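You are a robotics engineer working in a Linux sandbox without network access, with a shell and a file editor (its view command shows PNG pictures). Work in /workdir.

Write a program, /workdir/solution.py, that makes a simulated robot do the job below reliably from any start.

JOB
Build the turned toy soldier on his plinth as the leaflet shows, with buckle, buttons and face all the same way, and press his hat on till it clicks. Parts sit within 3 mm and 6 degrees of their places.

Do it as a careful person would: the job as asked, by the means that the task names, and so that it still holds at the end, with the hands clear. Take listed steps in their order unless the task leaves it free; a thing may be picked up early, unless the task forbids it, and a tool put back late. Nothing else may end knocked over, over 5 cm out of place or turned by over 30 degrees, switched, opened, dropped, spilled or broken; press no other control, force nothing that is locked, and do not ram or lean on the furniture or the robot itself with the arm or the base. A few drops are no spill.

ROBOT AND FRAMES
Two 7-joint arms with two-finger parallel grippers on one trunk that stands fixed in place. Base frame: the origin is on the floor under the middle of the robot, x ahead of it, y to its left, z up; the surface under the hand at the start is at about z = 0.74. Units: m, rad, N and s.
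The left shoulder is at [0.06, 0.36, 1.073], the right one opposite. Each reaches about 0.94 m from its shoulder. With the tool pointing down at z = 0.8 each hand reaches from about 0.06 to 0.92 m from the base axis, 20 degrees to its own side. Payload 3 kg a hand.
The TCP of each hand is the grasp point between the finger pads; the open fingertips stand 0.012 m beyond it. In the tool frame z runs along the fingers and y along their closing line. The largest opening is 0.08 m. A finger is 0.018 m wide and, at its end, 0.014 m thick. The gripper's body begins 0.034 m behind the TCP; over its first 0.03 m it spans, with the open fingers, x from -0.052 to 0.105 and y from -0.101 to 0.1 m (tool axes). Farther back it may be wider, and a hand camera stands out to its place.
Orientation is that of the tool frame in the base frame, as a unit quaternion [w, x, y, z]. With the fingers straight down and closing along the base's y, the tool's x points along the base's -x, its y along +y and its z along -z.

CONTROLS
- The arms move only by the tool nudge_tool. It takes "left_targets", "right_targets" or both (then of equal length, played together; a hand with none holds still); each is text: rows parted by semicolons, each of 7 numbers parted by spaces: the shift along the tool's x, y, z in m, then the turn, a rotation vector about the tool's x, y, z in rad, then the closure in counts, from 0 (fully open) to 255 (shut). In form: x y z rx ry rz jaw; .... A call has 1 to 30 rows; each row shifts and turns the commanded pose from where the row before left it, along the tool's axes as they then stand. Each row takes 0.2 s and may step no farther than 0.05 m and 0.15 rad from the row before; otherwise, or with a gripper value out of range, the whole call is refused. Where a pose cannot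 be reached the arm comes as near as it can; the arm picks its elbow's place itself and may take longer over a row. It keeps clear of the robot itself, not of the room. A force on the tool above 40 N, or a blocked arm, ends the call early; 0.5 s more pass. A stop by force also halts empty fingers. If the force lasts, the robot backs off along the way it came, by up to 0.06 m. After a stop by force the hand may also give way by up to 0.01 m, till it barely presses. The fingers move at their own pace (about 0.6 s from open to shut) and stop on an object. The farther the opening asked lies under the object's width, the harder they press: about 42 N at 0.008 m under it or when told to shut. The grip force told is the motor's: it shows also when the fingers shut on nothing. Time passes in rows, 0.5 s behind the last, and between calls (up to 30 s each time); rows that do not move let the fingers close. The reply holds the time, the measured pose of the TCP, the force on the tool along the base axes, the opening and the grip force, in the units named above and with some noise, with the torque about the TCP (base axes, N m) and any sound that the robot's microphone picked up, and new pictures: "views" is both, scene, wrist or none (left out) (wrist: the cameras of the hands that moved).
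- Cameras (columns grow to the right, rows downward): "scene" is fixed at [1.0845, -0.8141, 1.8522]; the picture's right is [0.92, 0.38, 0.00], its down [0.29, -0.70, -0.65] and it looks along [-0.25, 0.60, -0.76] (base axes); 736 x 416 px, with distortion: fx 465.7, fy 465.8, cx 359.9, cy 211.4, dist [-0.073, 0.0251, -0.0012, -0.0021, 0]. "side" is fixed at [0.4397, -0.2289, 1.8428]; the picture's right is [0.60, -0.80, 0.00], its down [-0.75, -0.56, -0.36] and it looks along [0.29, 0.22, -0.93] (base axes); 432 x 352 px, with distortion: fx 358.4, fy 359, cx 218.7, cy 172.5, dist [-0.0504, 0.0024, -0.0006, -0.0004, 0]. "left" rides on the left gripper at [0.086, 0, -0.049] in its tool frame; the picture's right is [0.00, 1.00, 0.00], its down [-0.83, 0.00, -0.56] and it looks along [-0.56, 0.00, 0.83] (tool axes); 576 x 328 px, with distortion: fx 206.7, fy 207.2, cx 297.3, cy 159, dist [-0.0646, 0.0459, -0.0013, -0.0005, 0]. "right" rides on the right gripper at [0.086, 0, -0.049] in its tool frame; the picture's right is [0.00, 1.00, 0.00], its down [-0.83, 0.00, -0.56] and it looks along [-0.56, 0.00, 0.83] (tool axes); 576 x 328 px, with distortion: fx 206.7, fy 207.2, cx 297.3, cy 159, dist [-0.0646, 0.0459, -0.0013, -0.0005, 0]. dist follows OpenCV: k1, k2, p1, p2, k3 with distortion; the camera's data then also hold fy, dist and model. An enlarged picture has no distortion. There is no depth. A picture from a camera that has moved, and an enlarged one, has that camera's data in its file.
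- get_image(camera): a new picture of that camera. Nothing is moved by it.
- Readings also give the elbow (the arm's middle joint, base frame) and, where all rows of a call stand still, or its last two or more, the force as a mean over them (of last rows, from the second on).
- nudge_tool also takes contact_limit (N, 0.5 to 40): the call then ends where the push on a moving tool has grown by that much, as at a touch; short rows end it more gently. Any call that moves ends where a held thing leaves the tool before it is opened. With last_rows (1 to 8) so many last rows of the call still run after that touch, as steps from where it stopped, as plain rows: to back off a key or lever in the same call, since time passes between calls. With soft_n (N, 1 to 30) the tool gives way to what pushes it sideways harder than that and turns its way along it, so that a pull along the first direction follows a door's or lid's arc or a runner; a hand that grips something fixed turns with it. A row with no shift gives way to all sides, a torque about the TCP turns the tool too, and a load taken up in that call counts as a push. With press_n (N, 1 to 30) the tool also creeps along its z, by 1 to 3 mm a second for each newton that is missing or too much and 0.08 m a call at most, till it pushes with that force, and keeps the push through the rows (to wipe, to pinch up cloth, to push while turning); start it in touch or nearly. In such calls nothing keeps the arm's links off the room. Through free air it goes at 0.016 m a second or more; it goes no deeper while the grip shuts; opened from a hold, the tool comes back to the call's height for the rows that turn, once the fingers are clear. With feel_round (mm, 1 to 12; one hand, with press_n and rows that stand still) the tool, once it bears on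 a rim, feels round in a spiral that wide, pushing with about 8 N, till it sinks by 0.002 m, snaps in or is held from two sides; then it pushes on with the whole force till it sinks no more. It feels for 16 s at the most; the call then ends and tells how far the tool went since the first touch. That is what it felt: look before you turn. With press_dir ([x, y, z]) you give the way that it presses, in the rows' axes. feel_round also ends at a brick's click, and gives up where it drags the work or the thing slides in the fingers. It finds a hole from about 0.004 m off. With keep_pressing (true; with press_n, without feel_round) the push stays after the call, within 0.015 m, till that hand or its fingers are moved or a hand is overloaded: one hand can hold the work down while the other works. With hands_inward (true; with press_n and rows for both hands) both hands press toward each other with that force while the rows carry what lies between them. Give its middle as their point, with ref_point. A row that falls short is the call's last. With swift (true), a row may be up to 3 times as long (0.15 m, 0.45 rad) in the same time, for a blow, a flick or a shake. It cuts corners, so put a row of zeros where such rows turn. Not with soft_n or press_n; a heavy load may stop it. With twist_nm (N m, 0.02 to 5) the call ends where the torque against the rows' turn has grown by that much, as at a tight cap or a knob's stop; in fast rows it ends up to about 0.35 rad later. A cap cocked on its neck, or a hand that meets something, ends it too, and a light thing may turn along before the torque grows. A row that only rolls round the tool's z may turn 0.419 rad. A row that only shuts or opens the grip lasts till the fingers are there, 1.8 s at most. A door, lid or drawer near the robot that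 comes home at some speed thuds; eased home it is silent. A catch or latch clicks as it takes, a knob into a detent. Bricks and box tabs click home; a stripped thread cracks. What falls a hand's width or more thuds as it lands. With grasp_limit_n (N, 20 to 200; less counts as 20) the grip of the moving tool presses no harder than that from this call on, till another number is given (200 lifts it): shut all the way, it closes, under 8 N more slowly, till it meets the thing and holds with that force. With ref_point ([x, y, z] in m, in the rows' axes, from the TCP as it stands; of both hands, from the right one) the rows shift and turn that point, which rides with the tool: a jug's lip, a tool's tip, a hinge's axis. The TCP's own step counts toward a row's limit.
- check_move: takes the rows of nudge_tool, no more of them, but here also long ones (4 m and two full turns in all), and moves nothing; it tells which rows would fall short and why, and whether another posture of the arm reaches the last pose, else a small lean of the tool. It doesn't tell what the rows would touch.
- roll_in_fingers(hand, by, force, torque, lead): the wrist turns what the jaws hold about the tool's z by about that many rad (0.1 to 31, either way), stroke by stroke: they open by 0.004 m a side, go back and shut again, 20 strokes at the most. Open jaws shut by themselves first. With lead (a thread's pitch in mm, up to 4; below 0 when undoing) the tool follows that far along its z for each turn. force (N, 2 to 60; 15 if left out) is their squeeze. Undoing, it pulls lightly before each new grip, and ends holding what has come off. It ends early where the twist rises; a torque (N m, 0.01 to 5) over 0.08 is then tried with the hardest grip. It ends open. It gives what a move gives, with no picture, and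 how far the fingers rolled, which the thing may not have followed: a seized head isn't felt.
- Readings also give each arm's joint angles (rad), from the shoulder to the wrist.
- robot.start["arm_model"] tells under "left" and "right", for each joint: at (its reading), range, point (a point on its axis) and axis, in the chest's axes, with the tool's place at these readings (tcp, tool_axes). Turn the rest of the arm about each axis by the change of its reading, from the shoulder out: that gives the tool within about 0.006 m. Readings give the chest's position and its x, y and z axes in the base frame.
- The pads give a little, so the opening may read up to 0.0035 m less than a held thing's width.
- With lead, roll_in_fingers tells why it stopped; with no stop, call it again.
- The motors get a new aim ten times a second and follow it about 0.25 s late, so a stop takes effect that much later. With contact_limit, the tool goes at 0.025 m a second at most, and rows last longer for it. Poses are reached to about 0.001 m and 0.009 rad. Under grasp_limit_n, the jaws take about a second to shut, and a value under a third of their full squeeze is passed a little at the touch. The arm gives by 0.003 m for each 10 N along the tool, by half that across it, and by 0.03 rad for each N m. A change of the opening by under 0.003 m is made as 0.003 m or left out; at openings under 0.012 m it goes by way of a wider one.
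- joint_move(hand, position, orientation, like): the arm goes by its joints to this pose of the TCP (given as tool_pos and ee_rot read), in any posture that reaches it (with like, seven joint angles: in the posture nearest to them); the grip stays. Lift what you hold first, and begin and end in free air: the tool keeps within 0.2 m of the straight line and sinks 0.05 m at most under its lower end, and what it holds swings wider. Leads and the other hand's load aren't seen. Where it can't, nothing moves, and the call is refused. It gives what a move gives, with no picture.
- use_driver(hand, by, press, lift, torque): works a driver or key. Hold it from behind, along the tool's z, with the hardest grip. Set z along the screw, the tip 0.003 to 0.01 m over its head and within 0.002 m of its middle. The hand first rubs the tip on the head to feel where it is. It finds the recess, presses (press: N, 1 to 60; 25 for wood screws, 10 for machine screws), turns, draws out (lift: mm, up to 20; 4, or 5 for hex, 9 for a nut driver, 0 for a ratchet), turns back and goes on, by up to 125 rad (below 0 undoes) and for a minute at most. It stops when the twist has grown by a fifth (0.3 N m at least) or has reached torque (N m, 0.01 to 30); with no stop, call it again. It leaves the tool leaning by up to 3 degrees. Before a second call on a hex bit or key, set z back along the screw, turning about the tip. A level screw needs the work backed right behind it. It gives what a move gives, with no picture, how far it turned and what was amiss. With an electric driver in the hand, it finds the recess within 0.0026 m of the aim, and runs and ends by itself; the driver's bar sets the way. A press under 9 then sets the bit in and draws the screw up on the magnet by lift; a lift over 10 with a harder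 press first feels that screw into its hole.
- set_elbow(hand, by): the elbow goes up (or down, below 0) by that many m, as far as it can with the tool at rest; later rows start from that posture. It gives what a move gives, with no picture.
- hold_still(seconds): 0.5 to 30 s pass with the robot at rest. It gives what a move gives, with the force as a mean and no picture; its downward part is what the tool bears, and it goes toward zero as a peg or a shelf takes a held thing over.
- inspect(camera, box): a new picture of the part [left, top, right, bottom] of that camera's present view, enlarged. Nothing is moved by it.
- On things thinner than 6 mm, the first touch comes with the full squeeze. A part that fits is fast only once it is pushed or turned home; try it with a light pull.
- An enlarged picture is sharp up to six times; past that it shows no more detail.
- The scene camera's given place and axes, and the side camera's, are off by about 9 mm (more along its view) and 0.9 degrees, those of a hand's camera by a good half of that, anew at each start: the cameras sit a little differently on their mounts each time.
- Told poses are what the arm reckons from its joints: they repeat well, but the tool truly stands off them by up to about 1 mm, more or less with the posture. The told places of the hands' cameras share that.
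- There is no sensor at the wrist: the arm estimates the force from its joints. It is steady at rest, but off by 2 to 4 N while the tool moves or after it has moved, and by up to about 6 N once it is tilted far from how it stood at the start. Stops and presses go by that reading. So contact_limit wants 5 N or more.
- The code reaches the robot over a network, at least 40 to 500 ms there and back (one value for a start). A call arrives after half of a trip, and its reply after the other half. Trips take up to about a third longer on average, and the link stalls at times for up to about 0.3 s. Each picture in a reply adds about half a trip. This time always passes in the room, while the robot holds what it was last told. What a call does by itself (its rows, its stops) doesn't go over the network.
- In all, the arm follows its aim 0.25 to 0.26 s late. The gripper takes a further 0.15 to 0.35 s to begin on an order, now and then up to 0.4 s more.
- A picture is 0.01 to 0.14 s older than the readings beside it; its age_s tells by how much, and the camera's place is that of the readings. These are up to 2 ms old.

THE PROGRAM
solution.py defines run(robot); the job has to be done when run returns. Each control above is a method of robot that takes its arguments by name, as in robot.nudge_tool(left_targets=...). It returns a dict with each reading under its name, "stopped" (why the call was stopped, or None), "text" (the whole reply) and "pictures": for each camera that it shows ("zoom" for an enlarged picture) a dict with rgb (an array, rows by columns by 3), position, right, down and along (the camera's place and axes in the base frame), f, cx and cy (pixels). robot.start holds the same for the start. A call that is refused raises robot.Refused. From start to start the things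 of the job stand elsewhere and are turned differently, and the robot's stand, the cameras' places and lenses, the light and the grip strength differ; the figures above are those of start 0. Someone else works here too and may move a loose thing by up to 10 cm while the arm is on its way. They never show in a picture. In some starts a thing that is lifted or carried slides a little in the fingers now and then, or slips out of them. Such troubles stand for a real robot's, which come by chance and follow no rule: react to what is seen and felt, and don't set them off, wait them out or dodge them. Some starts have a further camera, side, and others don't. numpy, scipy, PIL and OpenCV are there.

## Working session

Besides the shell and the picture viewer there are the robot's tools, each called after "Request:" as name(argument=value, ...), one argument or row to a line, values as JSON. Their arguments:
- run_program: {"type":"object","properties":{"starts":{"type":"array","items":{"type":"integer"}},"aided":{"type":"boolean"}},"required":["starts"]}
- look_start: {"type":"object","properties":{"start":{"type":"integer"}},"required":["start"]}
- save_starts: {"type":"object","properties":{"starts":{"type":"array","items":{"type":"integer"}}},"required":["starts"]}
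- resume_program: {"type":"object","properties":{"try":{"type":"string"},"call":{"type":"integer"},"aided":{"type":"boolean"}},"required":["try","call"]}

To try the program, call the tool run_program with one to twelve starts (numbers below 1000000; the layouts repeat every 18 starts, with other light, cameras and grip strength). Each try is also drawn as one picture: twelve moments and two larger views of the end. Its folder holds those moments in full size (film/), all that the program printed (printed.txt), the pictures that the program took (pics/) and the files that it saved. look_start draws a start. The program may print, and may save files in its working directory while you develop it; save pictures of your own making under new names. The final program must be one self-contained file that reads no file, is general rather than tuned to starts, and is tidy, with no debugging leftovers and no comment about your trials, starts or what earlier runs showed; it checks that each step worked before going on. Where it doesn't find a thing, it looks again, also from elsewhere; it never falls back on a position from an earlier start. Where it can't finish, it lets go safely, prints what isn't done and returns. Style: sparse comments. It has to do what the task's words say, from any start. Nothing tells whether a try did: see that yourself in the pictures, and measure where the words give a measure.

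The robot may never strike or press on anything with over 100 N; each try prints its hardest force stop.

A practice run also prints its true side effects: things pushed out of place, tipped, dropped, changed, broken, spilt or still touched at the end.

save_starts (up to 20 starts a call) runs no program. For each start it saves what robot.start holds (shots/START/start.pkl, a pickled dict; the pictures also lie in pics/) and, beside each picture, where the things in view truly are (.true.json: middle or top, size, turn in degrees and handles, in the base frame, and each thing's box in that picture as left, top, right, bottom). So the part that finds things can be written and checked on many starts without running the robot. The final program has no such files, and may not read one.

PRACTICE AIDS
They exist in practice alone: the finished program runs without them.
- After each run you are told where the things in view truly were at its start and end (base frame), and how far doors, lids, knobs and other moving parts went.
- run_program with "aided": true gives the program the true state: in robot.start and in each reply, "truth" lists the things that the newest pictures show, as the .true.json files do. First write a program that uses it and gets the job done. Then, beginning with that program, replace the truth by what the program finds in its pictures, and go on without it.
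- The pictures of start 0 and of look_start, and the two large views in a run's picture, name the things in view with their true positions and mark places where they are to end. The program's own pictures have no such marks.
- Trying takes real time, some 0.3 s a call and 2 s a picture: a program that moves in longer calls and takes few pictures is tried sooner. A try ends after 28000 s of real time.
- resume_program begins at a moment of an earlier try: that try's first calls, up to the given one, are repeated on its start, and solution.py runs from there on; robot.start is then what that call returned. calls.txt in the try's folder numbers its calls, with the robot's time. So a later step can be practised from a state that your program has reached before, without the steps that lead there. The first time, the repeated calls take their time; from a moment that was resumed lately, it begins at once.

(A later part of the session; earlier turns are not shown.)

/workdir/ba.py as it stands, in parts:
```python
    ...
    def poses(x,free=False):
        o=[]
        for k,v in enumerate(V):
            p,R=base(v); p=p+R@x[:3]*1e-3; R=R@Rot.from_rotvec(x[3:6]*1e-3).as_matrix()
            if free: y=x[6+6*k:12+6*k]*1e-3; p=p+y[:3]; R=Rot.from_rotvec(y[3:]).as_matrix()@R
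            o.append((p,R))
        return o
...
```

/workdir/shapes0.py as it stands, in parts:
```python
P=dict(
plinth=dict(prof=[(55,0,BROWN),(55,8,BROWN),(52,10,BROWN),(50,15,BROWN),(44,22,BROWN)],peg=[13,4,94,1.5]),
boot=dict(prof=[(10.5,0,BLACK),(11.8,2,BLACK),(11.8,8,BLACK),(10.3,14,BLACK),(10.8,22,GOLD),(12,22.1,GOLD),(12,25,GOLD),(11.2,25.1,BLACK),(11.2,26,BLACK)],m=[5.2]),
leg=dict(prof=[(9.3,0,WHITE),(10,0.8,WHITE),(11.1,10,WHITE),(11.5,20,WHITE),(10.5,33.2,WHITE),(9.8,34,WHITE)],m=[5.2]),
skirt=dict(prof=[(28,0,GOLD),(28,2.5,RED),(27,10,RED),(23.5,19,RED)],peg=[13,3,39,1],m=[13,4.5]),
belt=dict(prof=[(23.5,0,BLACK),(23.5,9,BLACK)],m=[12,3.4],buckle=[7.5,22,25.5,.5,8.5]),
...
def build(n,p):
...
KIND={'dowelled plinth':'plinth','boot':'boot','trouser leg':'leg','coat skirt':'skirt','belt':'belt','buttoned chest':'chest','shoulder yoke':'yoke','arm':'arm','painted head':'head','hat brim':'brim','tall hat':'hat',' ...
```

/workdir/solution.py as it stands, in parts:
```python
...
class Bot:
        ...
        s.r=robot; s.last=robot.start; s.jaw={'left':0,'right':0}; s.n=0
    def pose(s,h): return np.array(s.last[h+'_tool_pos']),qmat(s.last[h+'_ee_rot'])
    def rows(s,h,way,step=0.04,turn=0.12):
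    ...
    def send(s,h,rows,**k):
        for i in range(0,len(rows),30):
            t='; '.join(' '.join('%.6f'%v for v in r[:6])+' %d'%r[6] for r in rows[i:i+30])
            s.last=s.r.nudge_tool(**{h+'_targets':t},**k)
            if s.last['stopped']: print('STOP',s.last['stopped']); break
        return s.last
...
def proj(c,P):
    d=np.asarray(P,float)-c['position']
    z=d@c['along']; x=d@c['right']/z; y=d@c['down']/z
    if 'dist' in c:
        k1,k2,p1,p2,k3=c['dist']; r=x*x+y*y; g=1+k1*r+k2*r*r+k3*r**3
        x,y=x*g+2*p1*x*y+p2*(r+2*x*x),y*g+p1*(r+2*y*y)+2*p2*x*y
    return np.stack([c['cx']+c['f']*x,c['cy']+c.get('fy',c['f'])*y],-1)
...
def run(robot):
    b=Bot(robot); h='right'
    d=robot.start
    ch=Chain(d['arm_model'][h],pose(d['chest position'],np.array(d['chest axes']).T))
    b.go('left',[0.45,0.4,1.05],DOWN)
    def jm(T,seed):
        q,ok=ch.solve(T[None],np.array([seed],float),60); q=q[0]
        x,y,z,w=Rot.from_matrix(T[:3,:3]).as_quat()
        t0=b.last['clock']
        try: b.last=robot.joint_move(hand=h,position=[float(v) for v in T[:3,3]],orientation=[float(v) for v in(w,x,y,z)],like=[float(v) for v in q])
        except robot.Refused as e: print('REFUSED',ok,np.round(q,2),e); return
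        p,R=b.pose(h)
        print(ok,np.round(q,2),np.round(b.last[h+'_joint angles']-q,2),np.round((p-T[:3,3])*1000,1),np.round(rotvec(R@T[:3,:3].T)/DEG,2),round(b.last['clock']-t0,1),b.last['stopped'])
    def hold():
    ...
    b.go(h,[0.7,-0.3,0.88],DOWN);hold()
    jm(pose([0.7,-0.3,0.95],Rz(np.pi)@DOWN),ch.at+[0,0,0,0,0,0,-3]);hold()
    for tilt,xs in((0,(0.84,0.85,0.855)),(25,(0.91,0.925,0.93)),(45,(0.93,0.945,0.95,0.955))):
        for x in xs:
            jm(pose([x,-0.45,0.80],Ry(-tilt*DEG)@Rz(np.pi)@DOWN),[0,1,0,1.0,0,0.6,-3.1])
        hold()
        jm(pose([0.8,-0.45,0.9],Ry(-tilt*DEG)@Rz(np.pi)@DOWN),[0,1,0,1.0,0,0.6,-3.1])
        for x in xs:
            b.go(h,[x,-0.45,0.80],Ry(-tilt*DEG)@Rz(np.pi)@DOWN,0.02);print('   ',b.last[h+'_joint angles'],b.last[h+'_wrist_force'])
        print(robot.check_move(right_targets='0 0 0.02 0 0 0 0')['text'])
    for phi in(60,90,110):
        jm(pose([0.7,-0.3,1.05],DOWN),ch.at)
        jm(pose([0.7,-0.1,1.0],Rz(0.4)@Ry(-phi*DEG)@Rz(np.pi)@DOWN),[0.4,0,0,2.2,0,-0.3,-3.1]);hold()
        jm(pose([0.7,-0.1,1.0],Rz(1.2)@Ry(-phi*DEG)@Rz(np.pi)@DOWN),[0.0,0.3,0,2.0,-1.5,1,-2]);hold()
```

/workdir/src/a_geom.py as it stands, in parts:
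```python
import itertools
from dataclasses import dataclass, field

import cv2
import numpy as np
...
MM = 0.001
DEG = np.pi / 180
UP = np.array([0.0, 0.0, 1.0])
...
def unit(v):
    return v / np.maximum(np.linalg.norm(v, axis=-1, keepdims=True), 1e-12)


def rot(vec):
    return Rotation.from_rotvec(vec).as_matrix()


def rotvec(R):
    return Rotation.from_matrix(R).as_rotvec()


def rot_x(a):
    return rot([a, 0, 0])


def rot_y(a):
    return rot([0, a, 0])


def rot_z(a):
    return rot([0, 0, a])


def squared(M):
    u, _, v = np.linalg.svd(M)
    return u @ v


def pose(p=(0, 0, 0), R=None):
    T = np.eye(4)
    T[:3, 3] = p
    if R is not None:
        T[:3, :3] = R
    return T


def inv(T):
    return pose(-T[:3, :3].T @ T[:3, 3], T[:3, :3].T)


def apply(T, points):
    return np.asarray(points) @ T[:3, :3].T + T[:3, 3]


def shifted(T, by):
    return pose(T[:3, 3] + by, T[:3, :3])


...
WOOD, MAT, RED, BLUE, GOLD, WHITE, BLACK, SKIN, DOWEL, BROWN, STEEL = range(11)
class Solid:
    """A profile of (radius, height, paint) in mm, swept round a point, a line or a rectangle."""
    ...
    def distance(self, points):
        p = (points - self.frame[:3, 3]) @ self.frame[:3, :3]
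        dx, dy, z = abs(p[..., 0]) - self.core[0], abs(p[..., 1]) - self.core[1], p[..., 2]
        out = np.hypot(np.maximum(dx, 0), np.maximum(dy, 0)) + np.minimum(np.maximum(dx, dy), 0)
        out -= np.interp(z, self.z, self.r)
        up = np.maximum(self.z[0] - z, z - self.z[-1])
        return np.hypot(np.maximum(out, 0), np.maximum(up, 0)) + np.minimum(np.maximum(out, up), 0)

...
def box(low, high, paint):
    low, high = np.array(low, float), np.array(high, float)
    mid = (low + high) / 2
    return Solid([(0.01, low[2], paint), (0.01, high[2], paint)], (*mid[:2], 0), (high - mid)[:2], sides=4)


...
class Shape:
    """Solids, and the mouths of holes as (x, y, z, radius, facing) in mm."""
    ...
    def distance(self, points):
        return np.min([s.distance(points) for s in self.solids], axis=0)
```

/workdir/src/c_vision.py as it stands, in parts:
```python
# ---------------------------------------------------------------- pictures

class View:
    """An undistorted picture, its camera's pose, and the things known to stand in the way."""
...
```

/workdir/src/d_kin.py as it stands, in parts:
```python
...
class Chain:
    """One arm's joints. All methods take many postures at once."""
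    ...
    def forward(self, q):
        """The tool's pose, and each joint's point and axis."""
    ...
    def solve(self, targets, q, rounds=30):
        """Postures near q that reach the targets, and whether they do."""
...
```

```bash
cd /workdir; cat > src/e_room.py <<'E'
# ---------------------------------------------------------------- what is in the way

@dataclass(eq=False)
class Thing:
    kind: str
    T: np.ndarray
    score: float = 1.0
    built: bool = False

    @property
    def shape(self):
        return SHAPES[self.kind]

    @property
    def middle(self):
        return apply(self.T, self.shape.middle)


def finger_solids(width):
    w = width / 2 / MM
    return [box((-x, min(s * (w + a), s * (w + b)), z0), (x, max(s * (w + a), s * (w + b)), z1), paint)
            for s in (1, -1)
            for x, a, b, z0, z1, paint in ((9, 0, 14, -9, 12, BLACK), (10, 5, 21, -19, -9, STEEL),
                                           (10.5, 10, 26, -35, -19, STEEL))]


def skin(solids, step):
    """Points all over the surfaces of boxes."""
    out = []
    for s in solids:
        low, high = np.r_[-s.core, s.z[0]], np.r_[s.core, s.z[-1]]
        g = np.stack(np.meshgrid(*(np.linspace(a, b, int((b - a) / step) + 2) for a, b in zip(low, high))), -1)
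        g = g.reshape(-1, 3)
        out.append(apply(s.frame, g[((g == low) | (g == high)).any(1)]))
    return np.concatenate(out)


PALM = [box((-21, -102, -60), (21, 102, -34), STEEL), box((-32, -100, -105), (32, 100, -60), STEEL),
        box((-52, -17, -85), (-21, 17, -45), BLACK), box((30, -7, -92), (80, 7, -66), BLACK),
        Solid([(0.01, -13, BLACK), (0.01, 13, BLACK)], (90, 0, -60), (13, 14), 4, rot_y(-34 * DEG))]
PALM_POINTS = {True: skin(PALM, 0.012), False: skin(PALM, 0.06)}
FINGER_POINTS = {True: skin(finger_solids(1e-6), 0.005), False: skin(finger_solids(1e-6), 1)}


def finger_points(width, dense=True):
    p = FINGER_POINTS[dense]
    return p + np.sign(p[:, 1:2]) * [0, width / 2, 0]


@lru_cache(None)
def fingers_shape(width_mm):
    return Shape(finger_solids(width_mm * MM))


def spread(poses, points):
    return points @ poses[:, :3, :3].transpose(0, 2, 1) + poses[:, None, :3, 3]


class Room:
    def __init__(self):
        self.things = []
        self.wall = 0.49

    def gap(self, points, skip=(), far=0.03):
        """Each point's distance from the nearest obstacle, up to far."""
        p = points.reshape(-1, 3)
        table = np.hypot(np.maximum(TABLE_FRONT - p[:, 0], 0), np.maximum(p[:, 2] - TABLE, 0))
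        gap = np.where(table > 0, table, p[:, 2] - TABLE)
        gap = np.minimum(np.minimum(gap, self.wall - p[:, 1]), far)
        for thing in self.things:
            if thing not in skip:
                near = np.flatnonzero(((p - thing.middle) ** 2).sum(1) < (thing.shape.size + far) ** 2)
                if len(near):
                    d = thing.shape.distance(apply(inv(thing.T), p[near]))
                    gap[near] = np.minimum(gap[near], d - BERTH.get(thing.kind, 0))
        return gap.reshape(points.shape[:-1])

    def arm_gap(self, chain, q):
        T, p, axes = chain.forward(q)
        elbow, wrist, back = p[:, 3], p[:, 5], -T[:, :3, 2]
        balls = [(elbow + s * 0.05 * axes[:, 3], 0.068) for s in (1, -1)]
        balls += [(elbow + s * (wrist - elbow), 0.075) for s in (0.25, 0.5, 0.75)]
        balls += [(wrist + s * 0.065 * axes[:, 5], 0.06) for s in (1, 0, -1)]
        balls += [(T[:, :3, 3] + s * back, r) for s, r in ((0.135, 0.06), (0.2, 0.055), (0.26, 0.055))]
        centres, radii = np.stack([c for c, _ in balls], 1), np.array([r for _, r in balls])
        return (self.gap(centres, far=0.15) - radii).min(1), T
E
cat > src/f_hand.py <<'E'
# ---------------------------------------------------------------- one arm, its hand and its camera

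class Trouble(Exception):
    """A step did not work out and may be tried anew."""


class Hand:
    def __init__(self, robot, name, room):
        self.robot, self.name, self.room = robot, name, room
        start = robot.start
        self.chain = Chain(start["arm_model"][name], pose(start["chest position"], np.array(start["chest axes"]).T))
        self.lens = start["pictures"][name]
        self.mount = MOUNT
        self.offset = np.zeros(3)
        self.jaw, self.load, self.heard = 0, None, ""
        self.note(start)
        self.aim = self.tcp
        self.rng = np.random.default_rng(0)

    def note(self, reply):
        w, x, y, z = reply[self.name + "_ee_rot"]
        self.told = pose(reply[self.name + "_tool_pos"], Rotation.from_quat([x, y, z, w]).as_matrix())
        self.q = np.array(reply[self.name + "_joint angles"])
        self.width = reply[self.name + "_width"]
        self.force = np.array(reply[self.name + "_wrist_force"])
        self.reply = reply
        return reply["stopped"]

    @property
    def tcp(self):
        return shifted(self.told, self.offset)

    # ---- straight moves

    def glide(self, *goals, step=0.02, **options):
        """Moves straight through the goals; returns why it was stopped, if it was."""
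        rows, at = [], self.aim
        for goal in goals:
            turn = rotvec(at[:3, :3].T @ goal[:3, :3])
            shift = goal[:3, 3] - at[:3, 3]
            n = max(1, int(np.ceil(max(np.linalg.norm(shift) / step, np.linalg.norm(turn) / 0.08))))
            for _ in range(n):
                rows.append(np.r_[at[:3, :3].T @ shift / n, turn / n])
                at = at @ pose(rows[-1][:3], rot(rows[-1][3:]))
        for k in range(0, len(rows), 30):
            text = "; ".join(" ".join(f"{v:.6f}" for v in row) + f" {self.jaw}" for row in rows[k:k + 30])
            stopped = self.note(self.robot.nudge_tool(**{self.name + "_targets": text}, **options))
            if stopped:
                self.aim = self.tcp
                return stopped
        self.aim = at
        return None

    def open_to(self, width, **options):
        self.jaw = int(np.clip(round(255 * (1 - width / WIDEST)), 0, 255))
        return self.glide(self.aim, **options)

    # ---- moves by the joints

    def postures(self, targets, tries=10):
        """The best clear posture for each target, and its cost (infinite if there is none)."""
        chain, n = self.chain, len(targets)
        seeds = np.tile(self.q, (n, tries, 1))
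        seeds[:, 1:] = self.rng.uniform((-0.9, 0, -1.2, 1.0, -2.6, 0, -3.4), (0.9, 1, 1.2, 2.2, 2.6, 1.3, 1.8),
                                        (n, tries - 1, 7))
        seeds[:, 1:4, :6] = (0.3, 0.6, 0.0, 1.6, 0.0, 0.8)
        seeds[:, 1:4, 6] = (0.5, -1.3, -3.0)[:tries - 1]
        q, reached = chain.solve(np.repeat(targets, tries, 0), seeds.reshape(-1, 7))
        cost = np.full(len(q), np.inf)
        if reached.any():
            cost[reached] = self.posture_cost(q[reached]) + 0.15 * np.abs(q[reached] - self.q).max(1)
        q, cost = q.reshape(n, tries, 7), cost.reshape(n, tries)
        best = cost.argmin(1)
        return q[np.arange(n), best], cost[np.arange(n), best]

    def posture_cost(self, q):
        gap = self.room.arm_gap(self.chain, q)[0]
        room = np.minimum(q - self.chain.low, self.chain.high - q)
        cost = (np.maximum(0.35 - room, 0) ** 2).sum(1) * 12 + 3 * np.maximum(0.95 - q[:, 3], 0) ** 2
        cost += 0.25 * q[:, 2] ** 2 + 0.05 * q[:, 4] ** 2 + 20 * np.maximum(0.05 - gap, 0)
        return np.where(gap > 0.008, cost, np.inf)

    def body(self, width=None, dense=True):
        points = [PALM_POINTS[dense], finger_points(self.width if width is None else width, dense)]
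        if self.load:
            points.append(apply(self.load.T, self.load.shape.spots[::5 if dense else 30, :3]))
        return np.concatenate(points)

    def way_gap(self, a, b):
        n = int(np.abs(b - a).max() / 0.04) + 2
        gap, T = self.room.arm_gap(self.chain, np.linspace(a, b, n))
        if gap.min() < 0 or self.room.gap(spread(T, self.body(dense=False))).min() < 0:
            return -1.0
        gap = np.minimum(gap + 0.01, self.room.gap(spread(T, self.body())).min(1))
        travelled = np.linspace(0, np.abs(b - a).max(), n)
        wanted = np.minimum(gap[0] - 0.002 + 0.05 * travelled, gap[-1] - 0.002 + 0.05 * travelled[::-1])
        return (gap - np.minimum(wanted, 0.022)).min()

    def route(self, goal):
        """Postures to pass through on a clear way to the goal posture."""
        if self.way_gap(self.q, goal) > 0:
            return [goal]
        ends = np.array([self.q, goal])
        frames = self.chain.forward(ends)[0]
        for rise in (0.04, 0.08, 0.14, 0.2, 0.28):
            for back in (0.0, 0.5, 1.0):
                raised = frames.copy()
                inward = unit((self.chain.shoulder - frames[:, :3, 3]) * [1, 1, 0])
                raised[:, :3, 3] += rise * (UP + back * inward)
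                (a, b), reached = self.chain.solve(raised, ends)
                for way, possible in (([a], reached[0]), ([b], reached[1]), ([a, b], reached.all())):
                    stops = [self.q, *way, goal]
                    if possible and all(self.way_gap(u, v) > 0 for u, v in zip(stops, stops[1:])):
                        return stops[1:]
        for _ in range(150):
            via = ends.mean(0) + self.rng.normal(0, 0.4, 7) - (0, 0.4, 0, 0, 0, 0, 0)
            via = np.clip(via, self.chain.low + 0.1, self.chain.high - 0.1)
            if self.way_gap(self.q, via) > 0 and self.way_gap(via, goal) > 0:
                return [via, goal]
        raise Trouble(f"no clear way for the {self.name} arm")

    def travel(self, target, q=None):
        if q is None:
            q, cost = (v[0] for v in self.postures(target[None], 24))
            if np.isinf(cost):
                raise Trouble(f"out of the {self.name} arm's reach")
        stops = []
        for stop in self.route(q):
            last = stops[-1] if stops else self.q
            stops.extend(np.linspace(last, stop, int(np.abs(stop - last).max() / 1.6) + 2)[1:])
        frames = self.chain.forward(np.array(stops))[0]
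        frames[-1] = target
        for stop, frame in zip(stops, frames):
            x, y, z, w = Rotation.from_matrix(frame[:3, :3]).as_quat().tolist()
            try:
                reply = self.robot.joint_move(hand=self.name, position=(frame[:3, 3] - self.offset).tolist(),
                                              orientation=[w, x, y, z], like=stop.tolist())
            except self.robot.Refused as refusal:
                raise Trouble(f"move refused: {refusal}") from None
            stopped = self.note(reply)
            self.aim = self.tcp if stopped else frame
            if stopped:
                raise Trouble(stopped)

    # ---- pictures

    def pixel(self, point):
        """Where a point lies in the camera's whole picture, and how far off it is."""
        x, y, z = apply(inv(self.tcp @ self.mount), point)
        r2 = min((x * x + y * y) / z ** 2, 1.5)
        gain = (1 + self.lens["dist"][0] * r2 + self.lens["dist"][1] * r2 ** 2) * self.lens["f"] / z
        return np.array([self.lens["cx"] + gain * x, self.lens["cy"] + gain * y]), z

    def snap(self, point, radius, skip=()):
        """An enlarged picture of the ball of that radius round the point."""
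        centre, depth = self.pixel(point)
        size = np.array(self.lens["rgb"].shape[1::-1])
        zoom = np.clip(size[1] / 2 / (self.lens["f"] * radius / depth), 1, 6)
        half = size / 2 / zoom
        centre = np.clip(centre, half, size - half)
        return self.picture([*(centre - half), *(centre + half)], skip)

    def picture(self, window, skip=()):
        shot = self.robot.inspect(camera=self.name, box=[int(round(v)) for v in window])["pictures"]["zoom"]
        tool = pose(shot["position"], squared(np.c_[shot["right"], shot["down"], shot["along"]])) @ inv(MOUNT)
        blockers = [(fingers_shape(round(self.width / MM)), tool)]
        blockers += [(t.shape, t.T) for t in self.room.things if t not in skip and t.kind not in FLAT]
        if self.load and self.load not in skip:
            blockers.append((self.load.shape, tool @ self.load.T))
        view = View(shot["rgb"], shot["f"], (shot["cx"], shot["cy"]), tool @ self.mount, blockers)
        view.tool = tool
        return view

    def viewpoint(self, point, distance, yaw, lean, above=0.0):
        """The tool's pose for a look at the point along a line that leans from the vertical."""
        R = rot_z(yaw) @ rot_y(-(lean + above - CAMERA_PITCH)) @ DOWN
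        sight = rot_z(yaw) @ [np.sin(lean), 0, -np.cos(lean)]
        return pose(point - distance * sight - R @ self.mount[:3, 3], R)
E
python3 - <<'E'
s=open('/workdir/src/a_geom.py').read()
s=s.replace("from dataclasses import dataclass, field\n","from dataclasses import dataclass, field\nfrom functools import lru_cache\n")
open('/workdir/src/a_geom.py','w').write(s)
E
cat > src/b_const.py <<'E'
TABLE = 0.74
TABLE_FRONT = 0.5
WIDEST = 0.08
ELBOW_STRAIGHTEST = 0.56
DOWN = np.diag([-1.0, 1.0, -1.0])
CAMERA_PITCH = 0.598
MOUNT = pose((0.0859, 0, -0.049), rot_y(-CAMERA_PITCH) @ rot_z(np.pi / 2))
FLAT = ("body board", "head board")
BERTH = {"leaflet": 0.012}
E
cat > t1.py <<'E'
import pickle
SHAPES={n:build(n,p) for n,p in P.items()}
SHAPES['leaflet']=Shape([Solid([(0.01,-2,WHITE),(0.01,2,WHITE)],(0,0,0),(160,215),4,rot_y(-56*DEG))])
SHAPES['rack']=Shape([box((-140,-140,0),(140,140,37),WOOD)])
FLAT=('rack',)
def run(robot):
    room=Room(); room.wall=0.6
    H={h:Hand(robot,h,room) for h in('left','right')}
    T=robot.start['truth']; T=T['things'] if isinstance(T,dict) else T
    py=[t for t in T if 'plinth' in t['name']][0]['centre'][1]
    room.things.append(Thing('leaflet',pose([1.02,py,0.873])))
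    room.things.append(Thing('rack',pose([0.74,py-0.3,0.74])))
    for t in T:
        if t['name'] in KIND:
            n=KIND[t['name']];R=rot_z(t['yaw']*DEG)@rot_x(t['tilt']*DEG)
            th=Thing(n,pose(np.array(t['centre'])-R@[0,0,SHAPES[n].height/2],R)); th.t=t
            room.things.append(th)
    log=[]
    def keep(h,v,tag,t=None):
        log.append(dict(h=h.name,rgb=v.rgb,f=v.f,c=v.centre,tool=v.tool,told=h.told,w=h.width,tag=tag,t=t,q=h.q))
    for name,sg in(('left',1),('right',-1)):
        H[name].travel(pose([0.4,sg*0.36,1.05],DOWN))
    for name,sg in(('left',1),('right',-1)):
        h=H[name]
        h.travel(h.viewpoint(np.array([0.62,sg*0.15+py,0.74]),0.2,sg*1.0,0.6,-0.45))
        for w in(0.08,0.05,0.025,0):
            h.open_to(w)
            for s in((1,-1) if w>0.04 else(0,)):
                keep(h,h.snap(apply(h.tcp,[0,s*(w/2+0.012),-0.003]),0.022),'finger')
        h.open_to(0.08)
        for th in room.things[2:]:
            if (th.middle[1]>py-0.05)!=(sg>0) and th.kind!='plinth': continue
            d=0.2 if th.kind in('plinth','yoke') else 0.15
            for lean,yaws in((0.25,(0,1,-1,2,-2,3)),(0.7,(1,.5,0)),(0.8,(-1,-.5,0)),(1.25,(.6,1.2,0,-.6)),(1.25,(-.6,-1.2,0,.6)),(0.9,(2.6,-2.6,2,-2))):
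                for yaw in yaws:
                    X=h.viewpoint(th.middle,d,yaw,lean,0.1 if lean<1 else -0.15)
                    if room.gap(apply(X,h.body())).min()<0.012: continue
                    try: h.travel(X)
                    except Trouble as e: print(th.kind,lean,yaw,e); continue
                    keep(h,h.snap(th.middle,th.shape.size*1.05),'part',th.t); break
        h.travel(pose([0.4,sg*0.36,1.05],DOWN))
    pickle.dump(log,open('data.pkl','wb'))
E
cat src/a_geom.py src/b_const.py src/c_vision.py src/d_kin.py src/e_room.py src/f_hand.py shapes0.py t1.py > solution.py; python3 -c "
import solution as s;print(s.MOUNT)"
```

```text
[[ 1.83511705e-16 -8.26463248e-01 -5.62990674e-01  8.59000000e-02]
 [ 1.00000000e+00  2.22044605e-16  0.00000000e+00  0.00000000e+00]
 [ 1.25009042e-16 -5.62990674e-01  8.26463248e-01 -4.90000000e-02]
 [ 0.00000000e+00  0.00000000e+00  0.00000000e+00  1.00000000e+00]]
```

Request:
run_program(
  starts=[15],
  aided=true,
)

```text
start 15: the program ran to its end; ended at 511 s after 341 calls; force stops 0; side effects: none; picture: runs/010_start15/film.png
truly, at the start (base frame, m): dowelled plinth middle [0.719, 0.031, 0.787], turned 142.0 degrees; boot middle [0.712, 0.262, 0.762], turned 133.0 degrees; trouser leg middle [0.662, 0.447, 0.751], turned -173.0 degrees; boot middle [0.645, 0.281, 0.762], turned -61.0 degrees; trouser leg middle [0.792, 0.285, 0.766], turned -143.0 degrees; coat skirt middle [0.753, 0.183, 0.768], turned 74.0 degrees; belt middle [0.74, 0.378, 0.753], turned 94.0 degrees; buttoned chest middle [0.838, 0.184, 0.774], turned 98.0 degrees; shoulder yoke middle [0.616, 0.421, 0.76], turned 87.0 degrees; arm middle [0.885, -0.352, 0.758], turned 173.0 degrees; arm middle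 [0.8, -0.173, 0.758], turned 97.0 degrees; painted head middle [0.567, -0.116, 0.765], turned 45.0 degrees; hat brim middle [0.681, -0.362, 0.759], turned -92.0 degrees; plume middle [0.808, -0.363, 0.768], turned 107.0 degrees; tall hat middle [0.754, -0.395, 0.766], turned -175.0 degrees; soldier body board middle [0.747, 0.294, 0.744], turned -89.0 degrees
truly, at the end (base frame, m): dowelled plinth middle [0.719, 0.031, 0.787], turned 142.0 degrees; boot middle [0.712, 0.262, 0.762], turned 133.0 degrees; trouser leg middle [0.662, 0.447, 0.751], turned -173.0 degrees; boot middle [0.645, 0.281, 0.762], turned -61.0 degrees; trouser leg middle [0.792, 0.285, 0.766], turned -143.0 degrees; coat skirt middle [0.753, 0.183, 0.768], turned 74.0 degrees; belt middle [0.74, 0.378, 0.753], turned 94.0 degrees; buttoned chest middle [0.838, 0.184, 0.774], turned 98.0 degrees; shoulder yoke middle [0.616, 0.421, 0.76], turned 87.0 degrees; arm middle [0.885, -0.352, 0.758], turned 173.0 degrees; arm middle [0.8, -0.173, 0.758], turned 97.0 degrees; painted head middle [0.567, -0.116, 0.765], turned 45.0 degrees; hat brim middle [0.681, -0.362, 0.759], turned -92.0 degrees; plume middle [0.808, -0.363, 0.768], turned 107.0 degrees; tall hat middle [0.754, -0.395, 0.766], turned -175.0 degrees
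plinth 0.9 2.6 out of the left arm's reach
plinth 0.9 -2.6 out of the left arm's reach
plinth 0.9 2 out of the left arm's reach
leg 0.25 0 out of the left arm's reach
leg 0.9 2.6 out of the left arm's reach
leg 0.9 -2.6 out of the left arm's reach
skirt 0.9 2.6 out of the left arm's reach
chest 0.25 0 out of the left arm's reach
chest 0.25 1 out of the left arm's reach
chest 0.25 -1 out of the left arm's reach
chest 0.9 2.6 out of the left arm's reach
chest 0.9 -2.6 out of the left arm's reach
chest 0.9 2 out of the left arm's reach
chest 0.9 -2 out of the left arm's reach
plinth 0.25 0 out of the right arm's reach
plinth 0.25 1 out of the right arm's reach
plinth 0.9 2.6 out of the right arm's reach
plinth 0.9 -2.6 out of the right arm's reach
arm 0.25 0 out of the right arm's reach
arm 0.25 1 out of the right arm's reach
arm 0.25 -1 out of the right arm's reach
arm 0.9 2.6 out of the right arm's reach
arm 0.9 -2.6 out of the right arm's reach
arm 0.9 2 out of the right arm's reach
arm 0.9 -2 out of the right arm's reach
arm 0.25 0 out of the right arm's reach
arm 0.25 1 out of the right arm's reach
arm 0.9 2.6 out of the right arm's reach
arm 0.9 -2.6 out of the right arm's reach
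plume 0.25 0 out of the right arm's reach
plume 0.9 2.6 out of the right arm's reach
plume 0.9 -2.6 out of the right arm's reach
```

```bash
cd /workdir; ls; wc -l src/*; cat src/a_geom.py src/b_const.py src/c_vision.py
```

```text
ba.py
base.py
ident0.py
k0.py
mont.py
ortho.py
pics
runs
shapes0.py
shots
solution.py
src
start0
t1.py
tab.py
v
  185 src/a_geom.py
    9 src/b_const.py
   96 src/c_vision.py
   48 src/d_kin.py
   86 src/e_room.py
  178 src/f_hand.py
  602 total
import itertools
from dataclasses import dataclass, field
from functools import lru_cache

import cv2
import numpy as np
from scipy.optimize import linear_sum_assignment
from scipy.spatial.transform import Rotation

MM = 0.001
DEG = np.pi / 180
UP = np.array([0.0, 0.0, 1.0])


# ---------------------------------------------------------------- poses

def unit(v):
    return v / np.maximum(np.linalg.norm(v, axis=-1, keepdims=True), 1e-12)


def rot(vec):
    return Rotation.from_rotvec(vec).as_matrix()


def rotvec(R):
    return Rotation.from_matrix(R).as_rotvec()


def rot_x(a):
    return rot([a, 0, 0])


def rot_y(a):
    return rot([0, a, 0])


def rot_z(a):
    return rot([0, 0, a])


def squared(M):
    u, _, v = np.linalg.svd(M)
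    return u @ v


def pose(p=(0, 0, 0), R=None):
    T = np.eye(4)
    T[:3, 3] = p
    if R is not None:
        T[:3, :3] = R
    return T


def inv(T):
    return pose(-T[:3, :3].T @ T[:3, 3], T[:3, :3].T)


def apply(T, points):
    return np.asarray(points) @ T[:3, :3].T + T[:3, 3]


def shifted(T, by):
    return pose(T[:3, 3] + by, T[:3, :3])


def heading(v):
    return np.arctan2(v[1], v[0])


def wrap(a):
    return (a + np.pi) % (2 * np.pi) - np.pi


def angle_between(a, b):
    return np.arccos(np.clip(unit(a) @ unit(b), -1, 1))


def swing(a, b):
    """The shortest turn that takes direction a to direction b."""
    axis = np.cross(a, b)
    if np.linalg.norm(axis) < 1e-9:
        axis = np.cross(a, [0.6, 0.8, 0.1])
    return rot(unit(axis) * angle_between(a, b))


# ---------------------------------------------------------------- shapes

WOOD, MAT, RED, BLUE, GOLD, WHITE, BLACK, SKIN, DOWEL, BROWN, STEEL = range(11)


class Solid:
    """A profile of (radius, height, paint) in mm, swept round a point, a line or a rectangle."""

    def __init__(self, profile, at=(0, 0, 0), core=(0, 0), sides=48, turn=None, closed=True):
        profile = np.array(profile, float)
        self.r, self.z = profile[:, 0] * MM, profile[:, 1] * MM
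        self.paint = profile[:, 2].astype(int)
        self.core = np.array(core) * MM
        self.frame = pose(np.array(at) * MM, turn)
        self.sides, self.closed = sides, closed

    def distance(self, points):
        p = (points - self.frame[:3, 3]) @ self.frame[:3, :3]
        dx, dy, z = abs(p[..., 0]) - self.core[0], abs(p[..., 1]) - self.core[1], p[..., 2]
        out = np.hypot(np.maximum(dx, 0), np.maximum(dy, 0)) + np.minimum(np.maximum(dx, dy), 0)
        out -= np.interp(z, self.z, self.r)
        up = np.maximum(self.z[0] - z, z - self.z[-1])
        return np.hypot(np.maximum(out, 0), np.maximum(up, 0)) + np.minimum(np.maximum(out, up), 0)

    def mesh(self):
        """Edges (ends, the normals of the faces beside them, crispness) and spots on the faces."""
        a = (np.arange(self.sides) + 0.5) * 2 * np.pi / self.sides
        round_ = np.c_[np.cos(a), np.sin(a)] * (1 + np.pi ** 2 / 3 / self.sides ** 2)
        outline = self.r[:, None, None] * round_ + np.sign(round_) * self.core
        v = np.dstack([outline, np.repeat(self.z[:, None], self.sides, 1)])
        w = np.roll(v, -1, 1)
        walls = unit(np.cross(w[1:] - v[:-1], v[1:] - w[:-1]))
        cap = np.tile(UP, (1, self.sides, 1))
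        faces = np.concatenate([-cap, walls, cap])
        paint = np.r_[self.paint[0], self.paint]
        rings = (v, w, faces[:-1], faces[1:], np.repeat((paint[:-1] != paint[1:])[:, None], self.sides, 1))
        seams = (v[:-1], v[1:], np.roll(walls, 1, 1), walls, np.zeros(walls.shape[:2], bool))
        p, q, n, m = (np.concatenate([x, y]).reshape(-1, 3) for x, y in zip(rings[:4], seams[:4]))
        painted = np.concatenate([rings[4], seams[4]]).ravel()
        crisp = np.where(painted, 1.0, 0.5 * ((n * m).sum(1) < 0.82))

        spots = []
        for k in range(len(self.z) - 1):
            rows = max(1, int(np.hypot(self.z[k + 1] - self.z[k], self.r[k + 1] - self.r[k]) / 0.004))
            for s in (np.arange(rows) + 0.5) / rows:
                for t in (0.5,) if self.sides > 4 and not self.core.any() else np.linspace(0.05, 0.95, 9):
                    mix = [v[j] * (1 - t) + w[j] * t for j in (k, k + 1)]
                    area = np.linalg.norm(np.cross(w[k + 1] - v[k], v[k + 1] - w[k]), axis=1) / 2 / rows
                    area = area if self.sides > 4 and not self.core.any() else area / 9
                    spots.append(np.c_[mix[0] * (1 - s) + mix[1] * s, walls[k], area, 0 * area + self.paint[k]])
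        half = self.core + self.r.max()
        step = max(0.002, np.sqrt(half[0] * half[1]) / 7)
        grid = np.array([(x, y, 0) for x in np.arange(step / 2 - half[0], half[0], step)
                         for y in np.arange(step / 2 - half[1], half[1], step)]).reshape(-1, 3)
        for k, way in ((0, -1), (-1, 1)):
            gap = np.linalg.norm(np.maximum(abs(grid[:, :2]) - self.core, 0), axis=1)
            g = grid[gap <= self.r[k]] + self.z[k] * UP
            spots.append(np.c_[g, np.tile([0, 0, way, step ** 2, self.paint[k]], (len(g), 1))])
        spots = np.concatenate(spots)
        R = self.frame[:3, :3].T
        spots[:, :3], spots[:, 3:6] = apply(self.frame, spots[:, :3]), spots[:, 3:6] @ R
        return np.c_[apply(self.frame, p), apply(self.frame, q), n @ R, m @ R, crisp], spots


def box(low, high, paint):
    low, high = np.array(low, float), np.array(high, float)
    mid = (low + high) / 2
    return Solid([(0.01, low[2], paint), (0.01, high[2], paint)], (*mid[:2], 0), (high - mid)[:2], sides=4)


def ball(at, r, paint):
    a = np.linspace(0.1, np.pi - 0.1, 9)
    return Solid([(r * np.sin(t), -r * np.cos(t), paint) for t in a], at, sides=16)


def peg(x, y, r, z0, z1, chamfer):
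    return Solid([(r, z0, DOWEL), (r, z1 - chamfer, DOWEL), (r - chamfer, z1, DOWEL)], (x, y, 0), sides=24)


class Shape:
    """Solids, and the mouths of holes as (x, y, z, radius, facing) in mm."""

    def __init__(self, solids, mouths=()):
        self.solids = solids
        edges, spots = map(list, zip(*(s.mesh() for s in solids)))
        spots = np.concatenate(spots)
        a = np.linspace(0, 2 * np.pi, 25)
        for x, y, z, r, way in mouths:
            ring = np.c_[x + r * np.cos(a), y + r * np.sin(a), z + 0 * a] * MM
            edges.append(np.c_[ring[:-1], ring[1:], np.tile([0, 0, way, 0, 0, way, 1], (24, 1))])
            spots = spots[np.linalg.norm(spots[:, :3] / MM - (x, y, z), axis=1) > r + 0.5]
        self.edges = np.concatenate(edges)
        self.spots = spots[self.distance(spots[:, :3] + spots[:, 3:6] * 0.3 * MM) > 0]
        corners = self.edges[:, :3]
        self.middle = (corners.min(0) + corners.max(0)) / 2
        self.size = np.linalg.norm(corners - self.middle, axis=1).max()
        self.height = corners[:, 2].max()

    def distance(self, points):
        return np.min([s.distance(points) for s in self.solids], axis=0)
TABLE = 0.74
TABLE_FRONT = 0.5
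WIDEST = 0.08
ELBOW_STRAIGHTEST = 0.56
DOWN = np.diag([-1.0, 1.0, -1.0])
CAMERA_PITCH = 0.598
MOUNT = pose((0.0859, 0, -0.049), rot_y(-CAMERA_PITCH) @ rot_z(np.pi / 2))
FLAT = ("body board", "head board")
BERTH = {"leaflet": 0.012}
# ---------------------------------------------------------------- pictures

class View:
    """An undistorted picture, its camera's pose, and the things known to stand in the way."""

    def __init__(self, rgb, f, centre, camera, blockers=()):
        self.rgb, self.f, self.centre, self.camera = rgb, f, np.array(centre), camera
        self.blockers = list(blockers)
        self.smooth = cv2.GaussianBlur(rgb.astype(np.float32), (0, 0), 0.7)

    def project(self, points):
        p = (points - self.camera[:3, 3]) @ self.camera[:3, :3]
        return self.centre + self.f * p[..., :2] / np.maximum(p[..., 2:], 1e-3)

    def inside(self, uv, margin=2):
        h, w = self.rgb.shape[:2]
        return (uv[..., 0] > margin) & (uv[..., 0] < w - 1 - margin) & (uv[..., 1] > margin) & (uv[..., 1] < h - 1 - margin)


def sample(image, uv):
    uv = uv.astype(np.float32)
    return cv2.remap(image, uv[..., 0], uv[..., 1], cv2.INTER_LINEAR, borderMode=cv2.BORDER_REPLICATE)


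def hidden(points, eye, shape, T, margin):
    """Which points the shape at T hides from the eye."""
    back = inv(T)
    points, eye = apply(back, points), apply(back, eye)
    way = unit(eye - points)
    along = ((shape.middle - points) * way).sum(1)
    room = (shape.size + 0.002) ** 2 - ((shape.middle - points) ** 2).sum(1) + along ** 2
    half = np.sqrt(np.maximum(room, 0))
    live = np.flatnonzero((room > 0) & (along + half > 0))
    t, end = np.maximum(along - half, 0.8 * MM), along + half
    out = np.zeros(len(points), bool)
    for _ in range(40):
        if not len(live):
            break
        d = shape.distance(points[live] + way[live] * t[live, None])
        out[live[d < margin]] = True
        t[live] += np.maximum(0.8 * d, 0.3 * MM + 0.08 * np.minimum(t[live], 0.015))
        live = live[(d >= margin) & (t[live] < end[live])]
    return out


def visible(view, shape, T, points, margin=0.6 * MM):
    world, eye = apply(T, points), view.camera[:3, 3]
    keep = np.flatnonzero(view.inside(view.project(world)))
    for other, at, gap in [(shape, T, -0.12 * MM)] + [(s, at, margin) for s, at in view.blockers]:
        keep = keep[~hidden(world[keep], eye, other, at, gap)]
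    return keep


def outline(view, shape, T, count=400):
    """Points on the edges that the view should show: place, direction, weight, and which edge where."""
    e = shape.edges
    to_eye = unit(apply(inv(T), view.camera[:3, 3]) - (e[:, :3] + e[:, 3:6]) / 2)
    a, b = (e[:, 6:9] * to_eye).sum(1), (e[:, 9:12] * to_eye).sum(1)
    weight = np.where(a * b < 0, 1.0, e[:, 12] * (a > 0))
    k = np.flatnonzero(weight)
    length = np.linalg.norm(np.cross(e[k, 3:6] - e[k, :3], to_eye[k]), axis=1)
    total = np.cumsum(length)
    at = (np.arange(count) + 0.5) / count * total[-1]
    i = np.searchsorted(total, at)
    k, s = k[i], ((total[i] - at) / length[i])[:, None]
    points = e[k, :3] * s + e[k, 3:6] * (1 - s)
    keep = visible(view, shape, T, points)
    return points[keep], unit(e[k, 3:6] - e[k, :3])[keep], weight[k][keep], (k[keep], s[keep])


def across(view, T, points, ways):
    world = apply(T, points)
    uv = view.project(world)
    t = unit(view.project(world + 1e-4 * ways @ T[:3, :3].T) - uv)
    return uv, np.c_[-t[:, 1], t[:, 0]]


def find_edges(view, uv, normal, reach):
    """The offset along each normal to the likeliest edge, and how clear that edge is."""
    step = 0.5 if reach < 6 else 1.0
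    s = np.arange(-np.ceil(reach / step) - 2, np.ceil(reach / step) + 3) * step
    line = uv[:, None] + s[None, :, None] * normal[:, None]
    side = normal[:, None, ::-1] * [1.2, -1.2]
    colour = (sample(view.smooth, line - side) + sample(view.smooth, line) + sample(view.smooth, line + side)) / 3
    change = (colour[:, 2:] - colour[:, :-2]) / (2 * step)
    grey = change.mean(2)
    g = np.sqrt(grey ** 2 + 2 * ((change - grey[..., None]) ** 2).sum(2))
    mid = g[:, 1:-1]
    strength = mid / (0.03 * colour[:, 2:-2].mean(2) + 1.5)
    clear = strength ** 2 / (1 + strength ** 2)
    peak = (mid >= g[:, :-2]) & (mid > g[:, 2:])
    score = peak * clear * strength ** 0.25 * np.exp(-(s[2:-2] / reach) ** 2)
    rows, k = np.arange(len(uv)), score.argmax(1)
    lo, top, hi = g[rows, k], g[rows, k + 1], g[rows, k + 2]
    offset = s[k + 2] + step * np.clip((lo - hi) / (2 * np.minimum(lo - 2 * top + hi, -1e-6)), -1, 1)
    return offset, clear[rows, k] * peak[rows, k]
```

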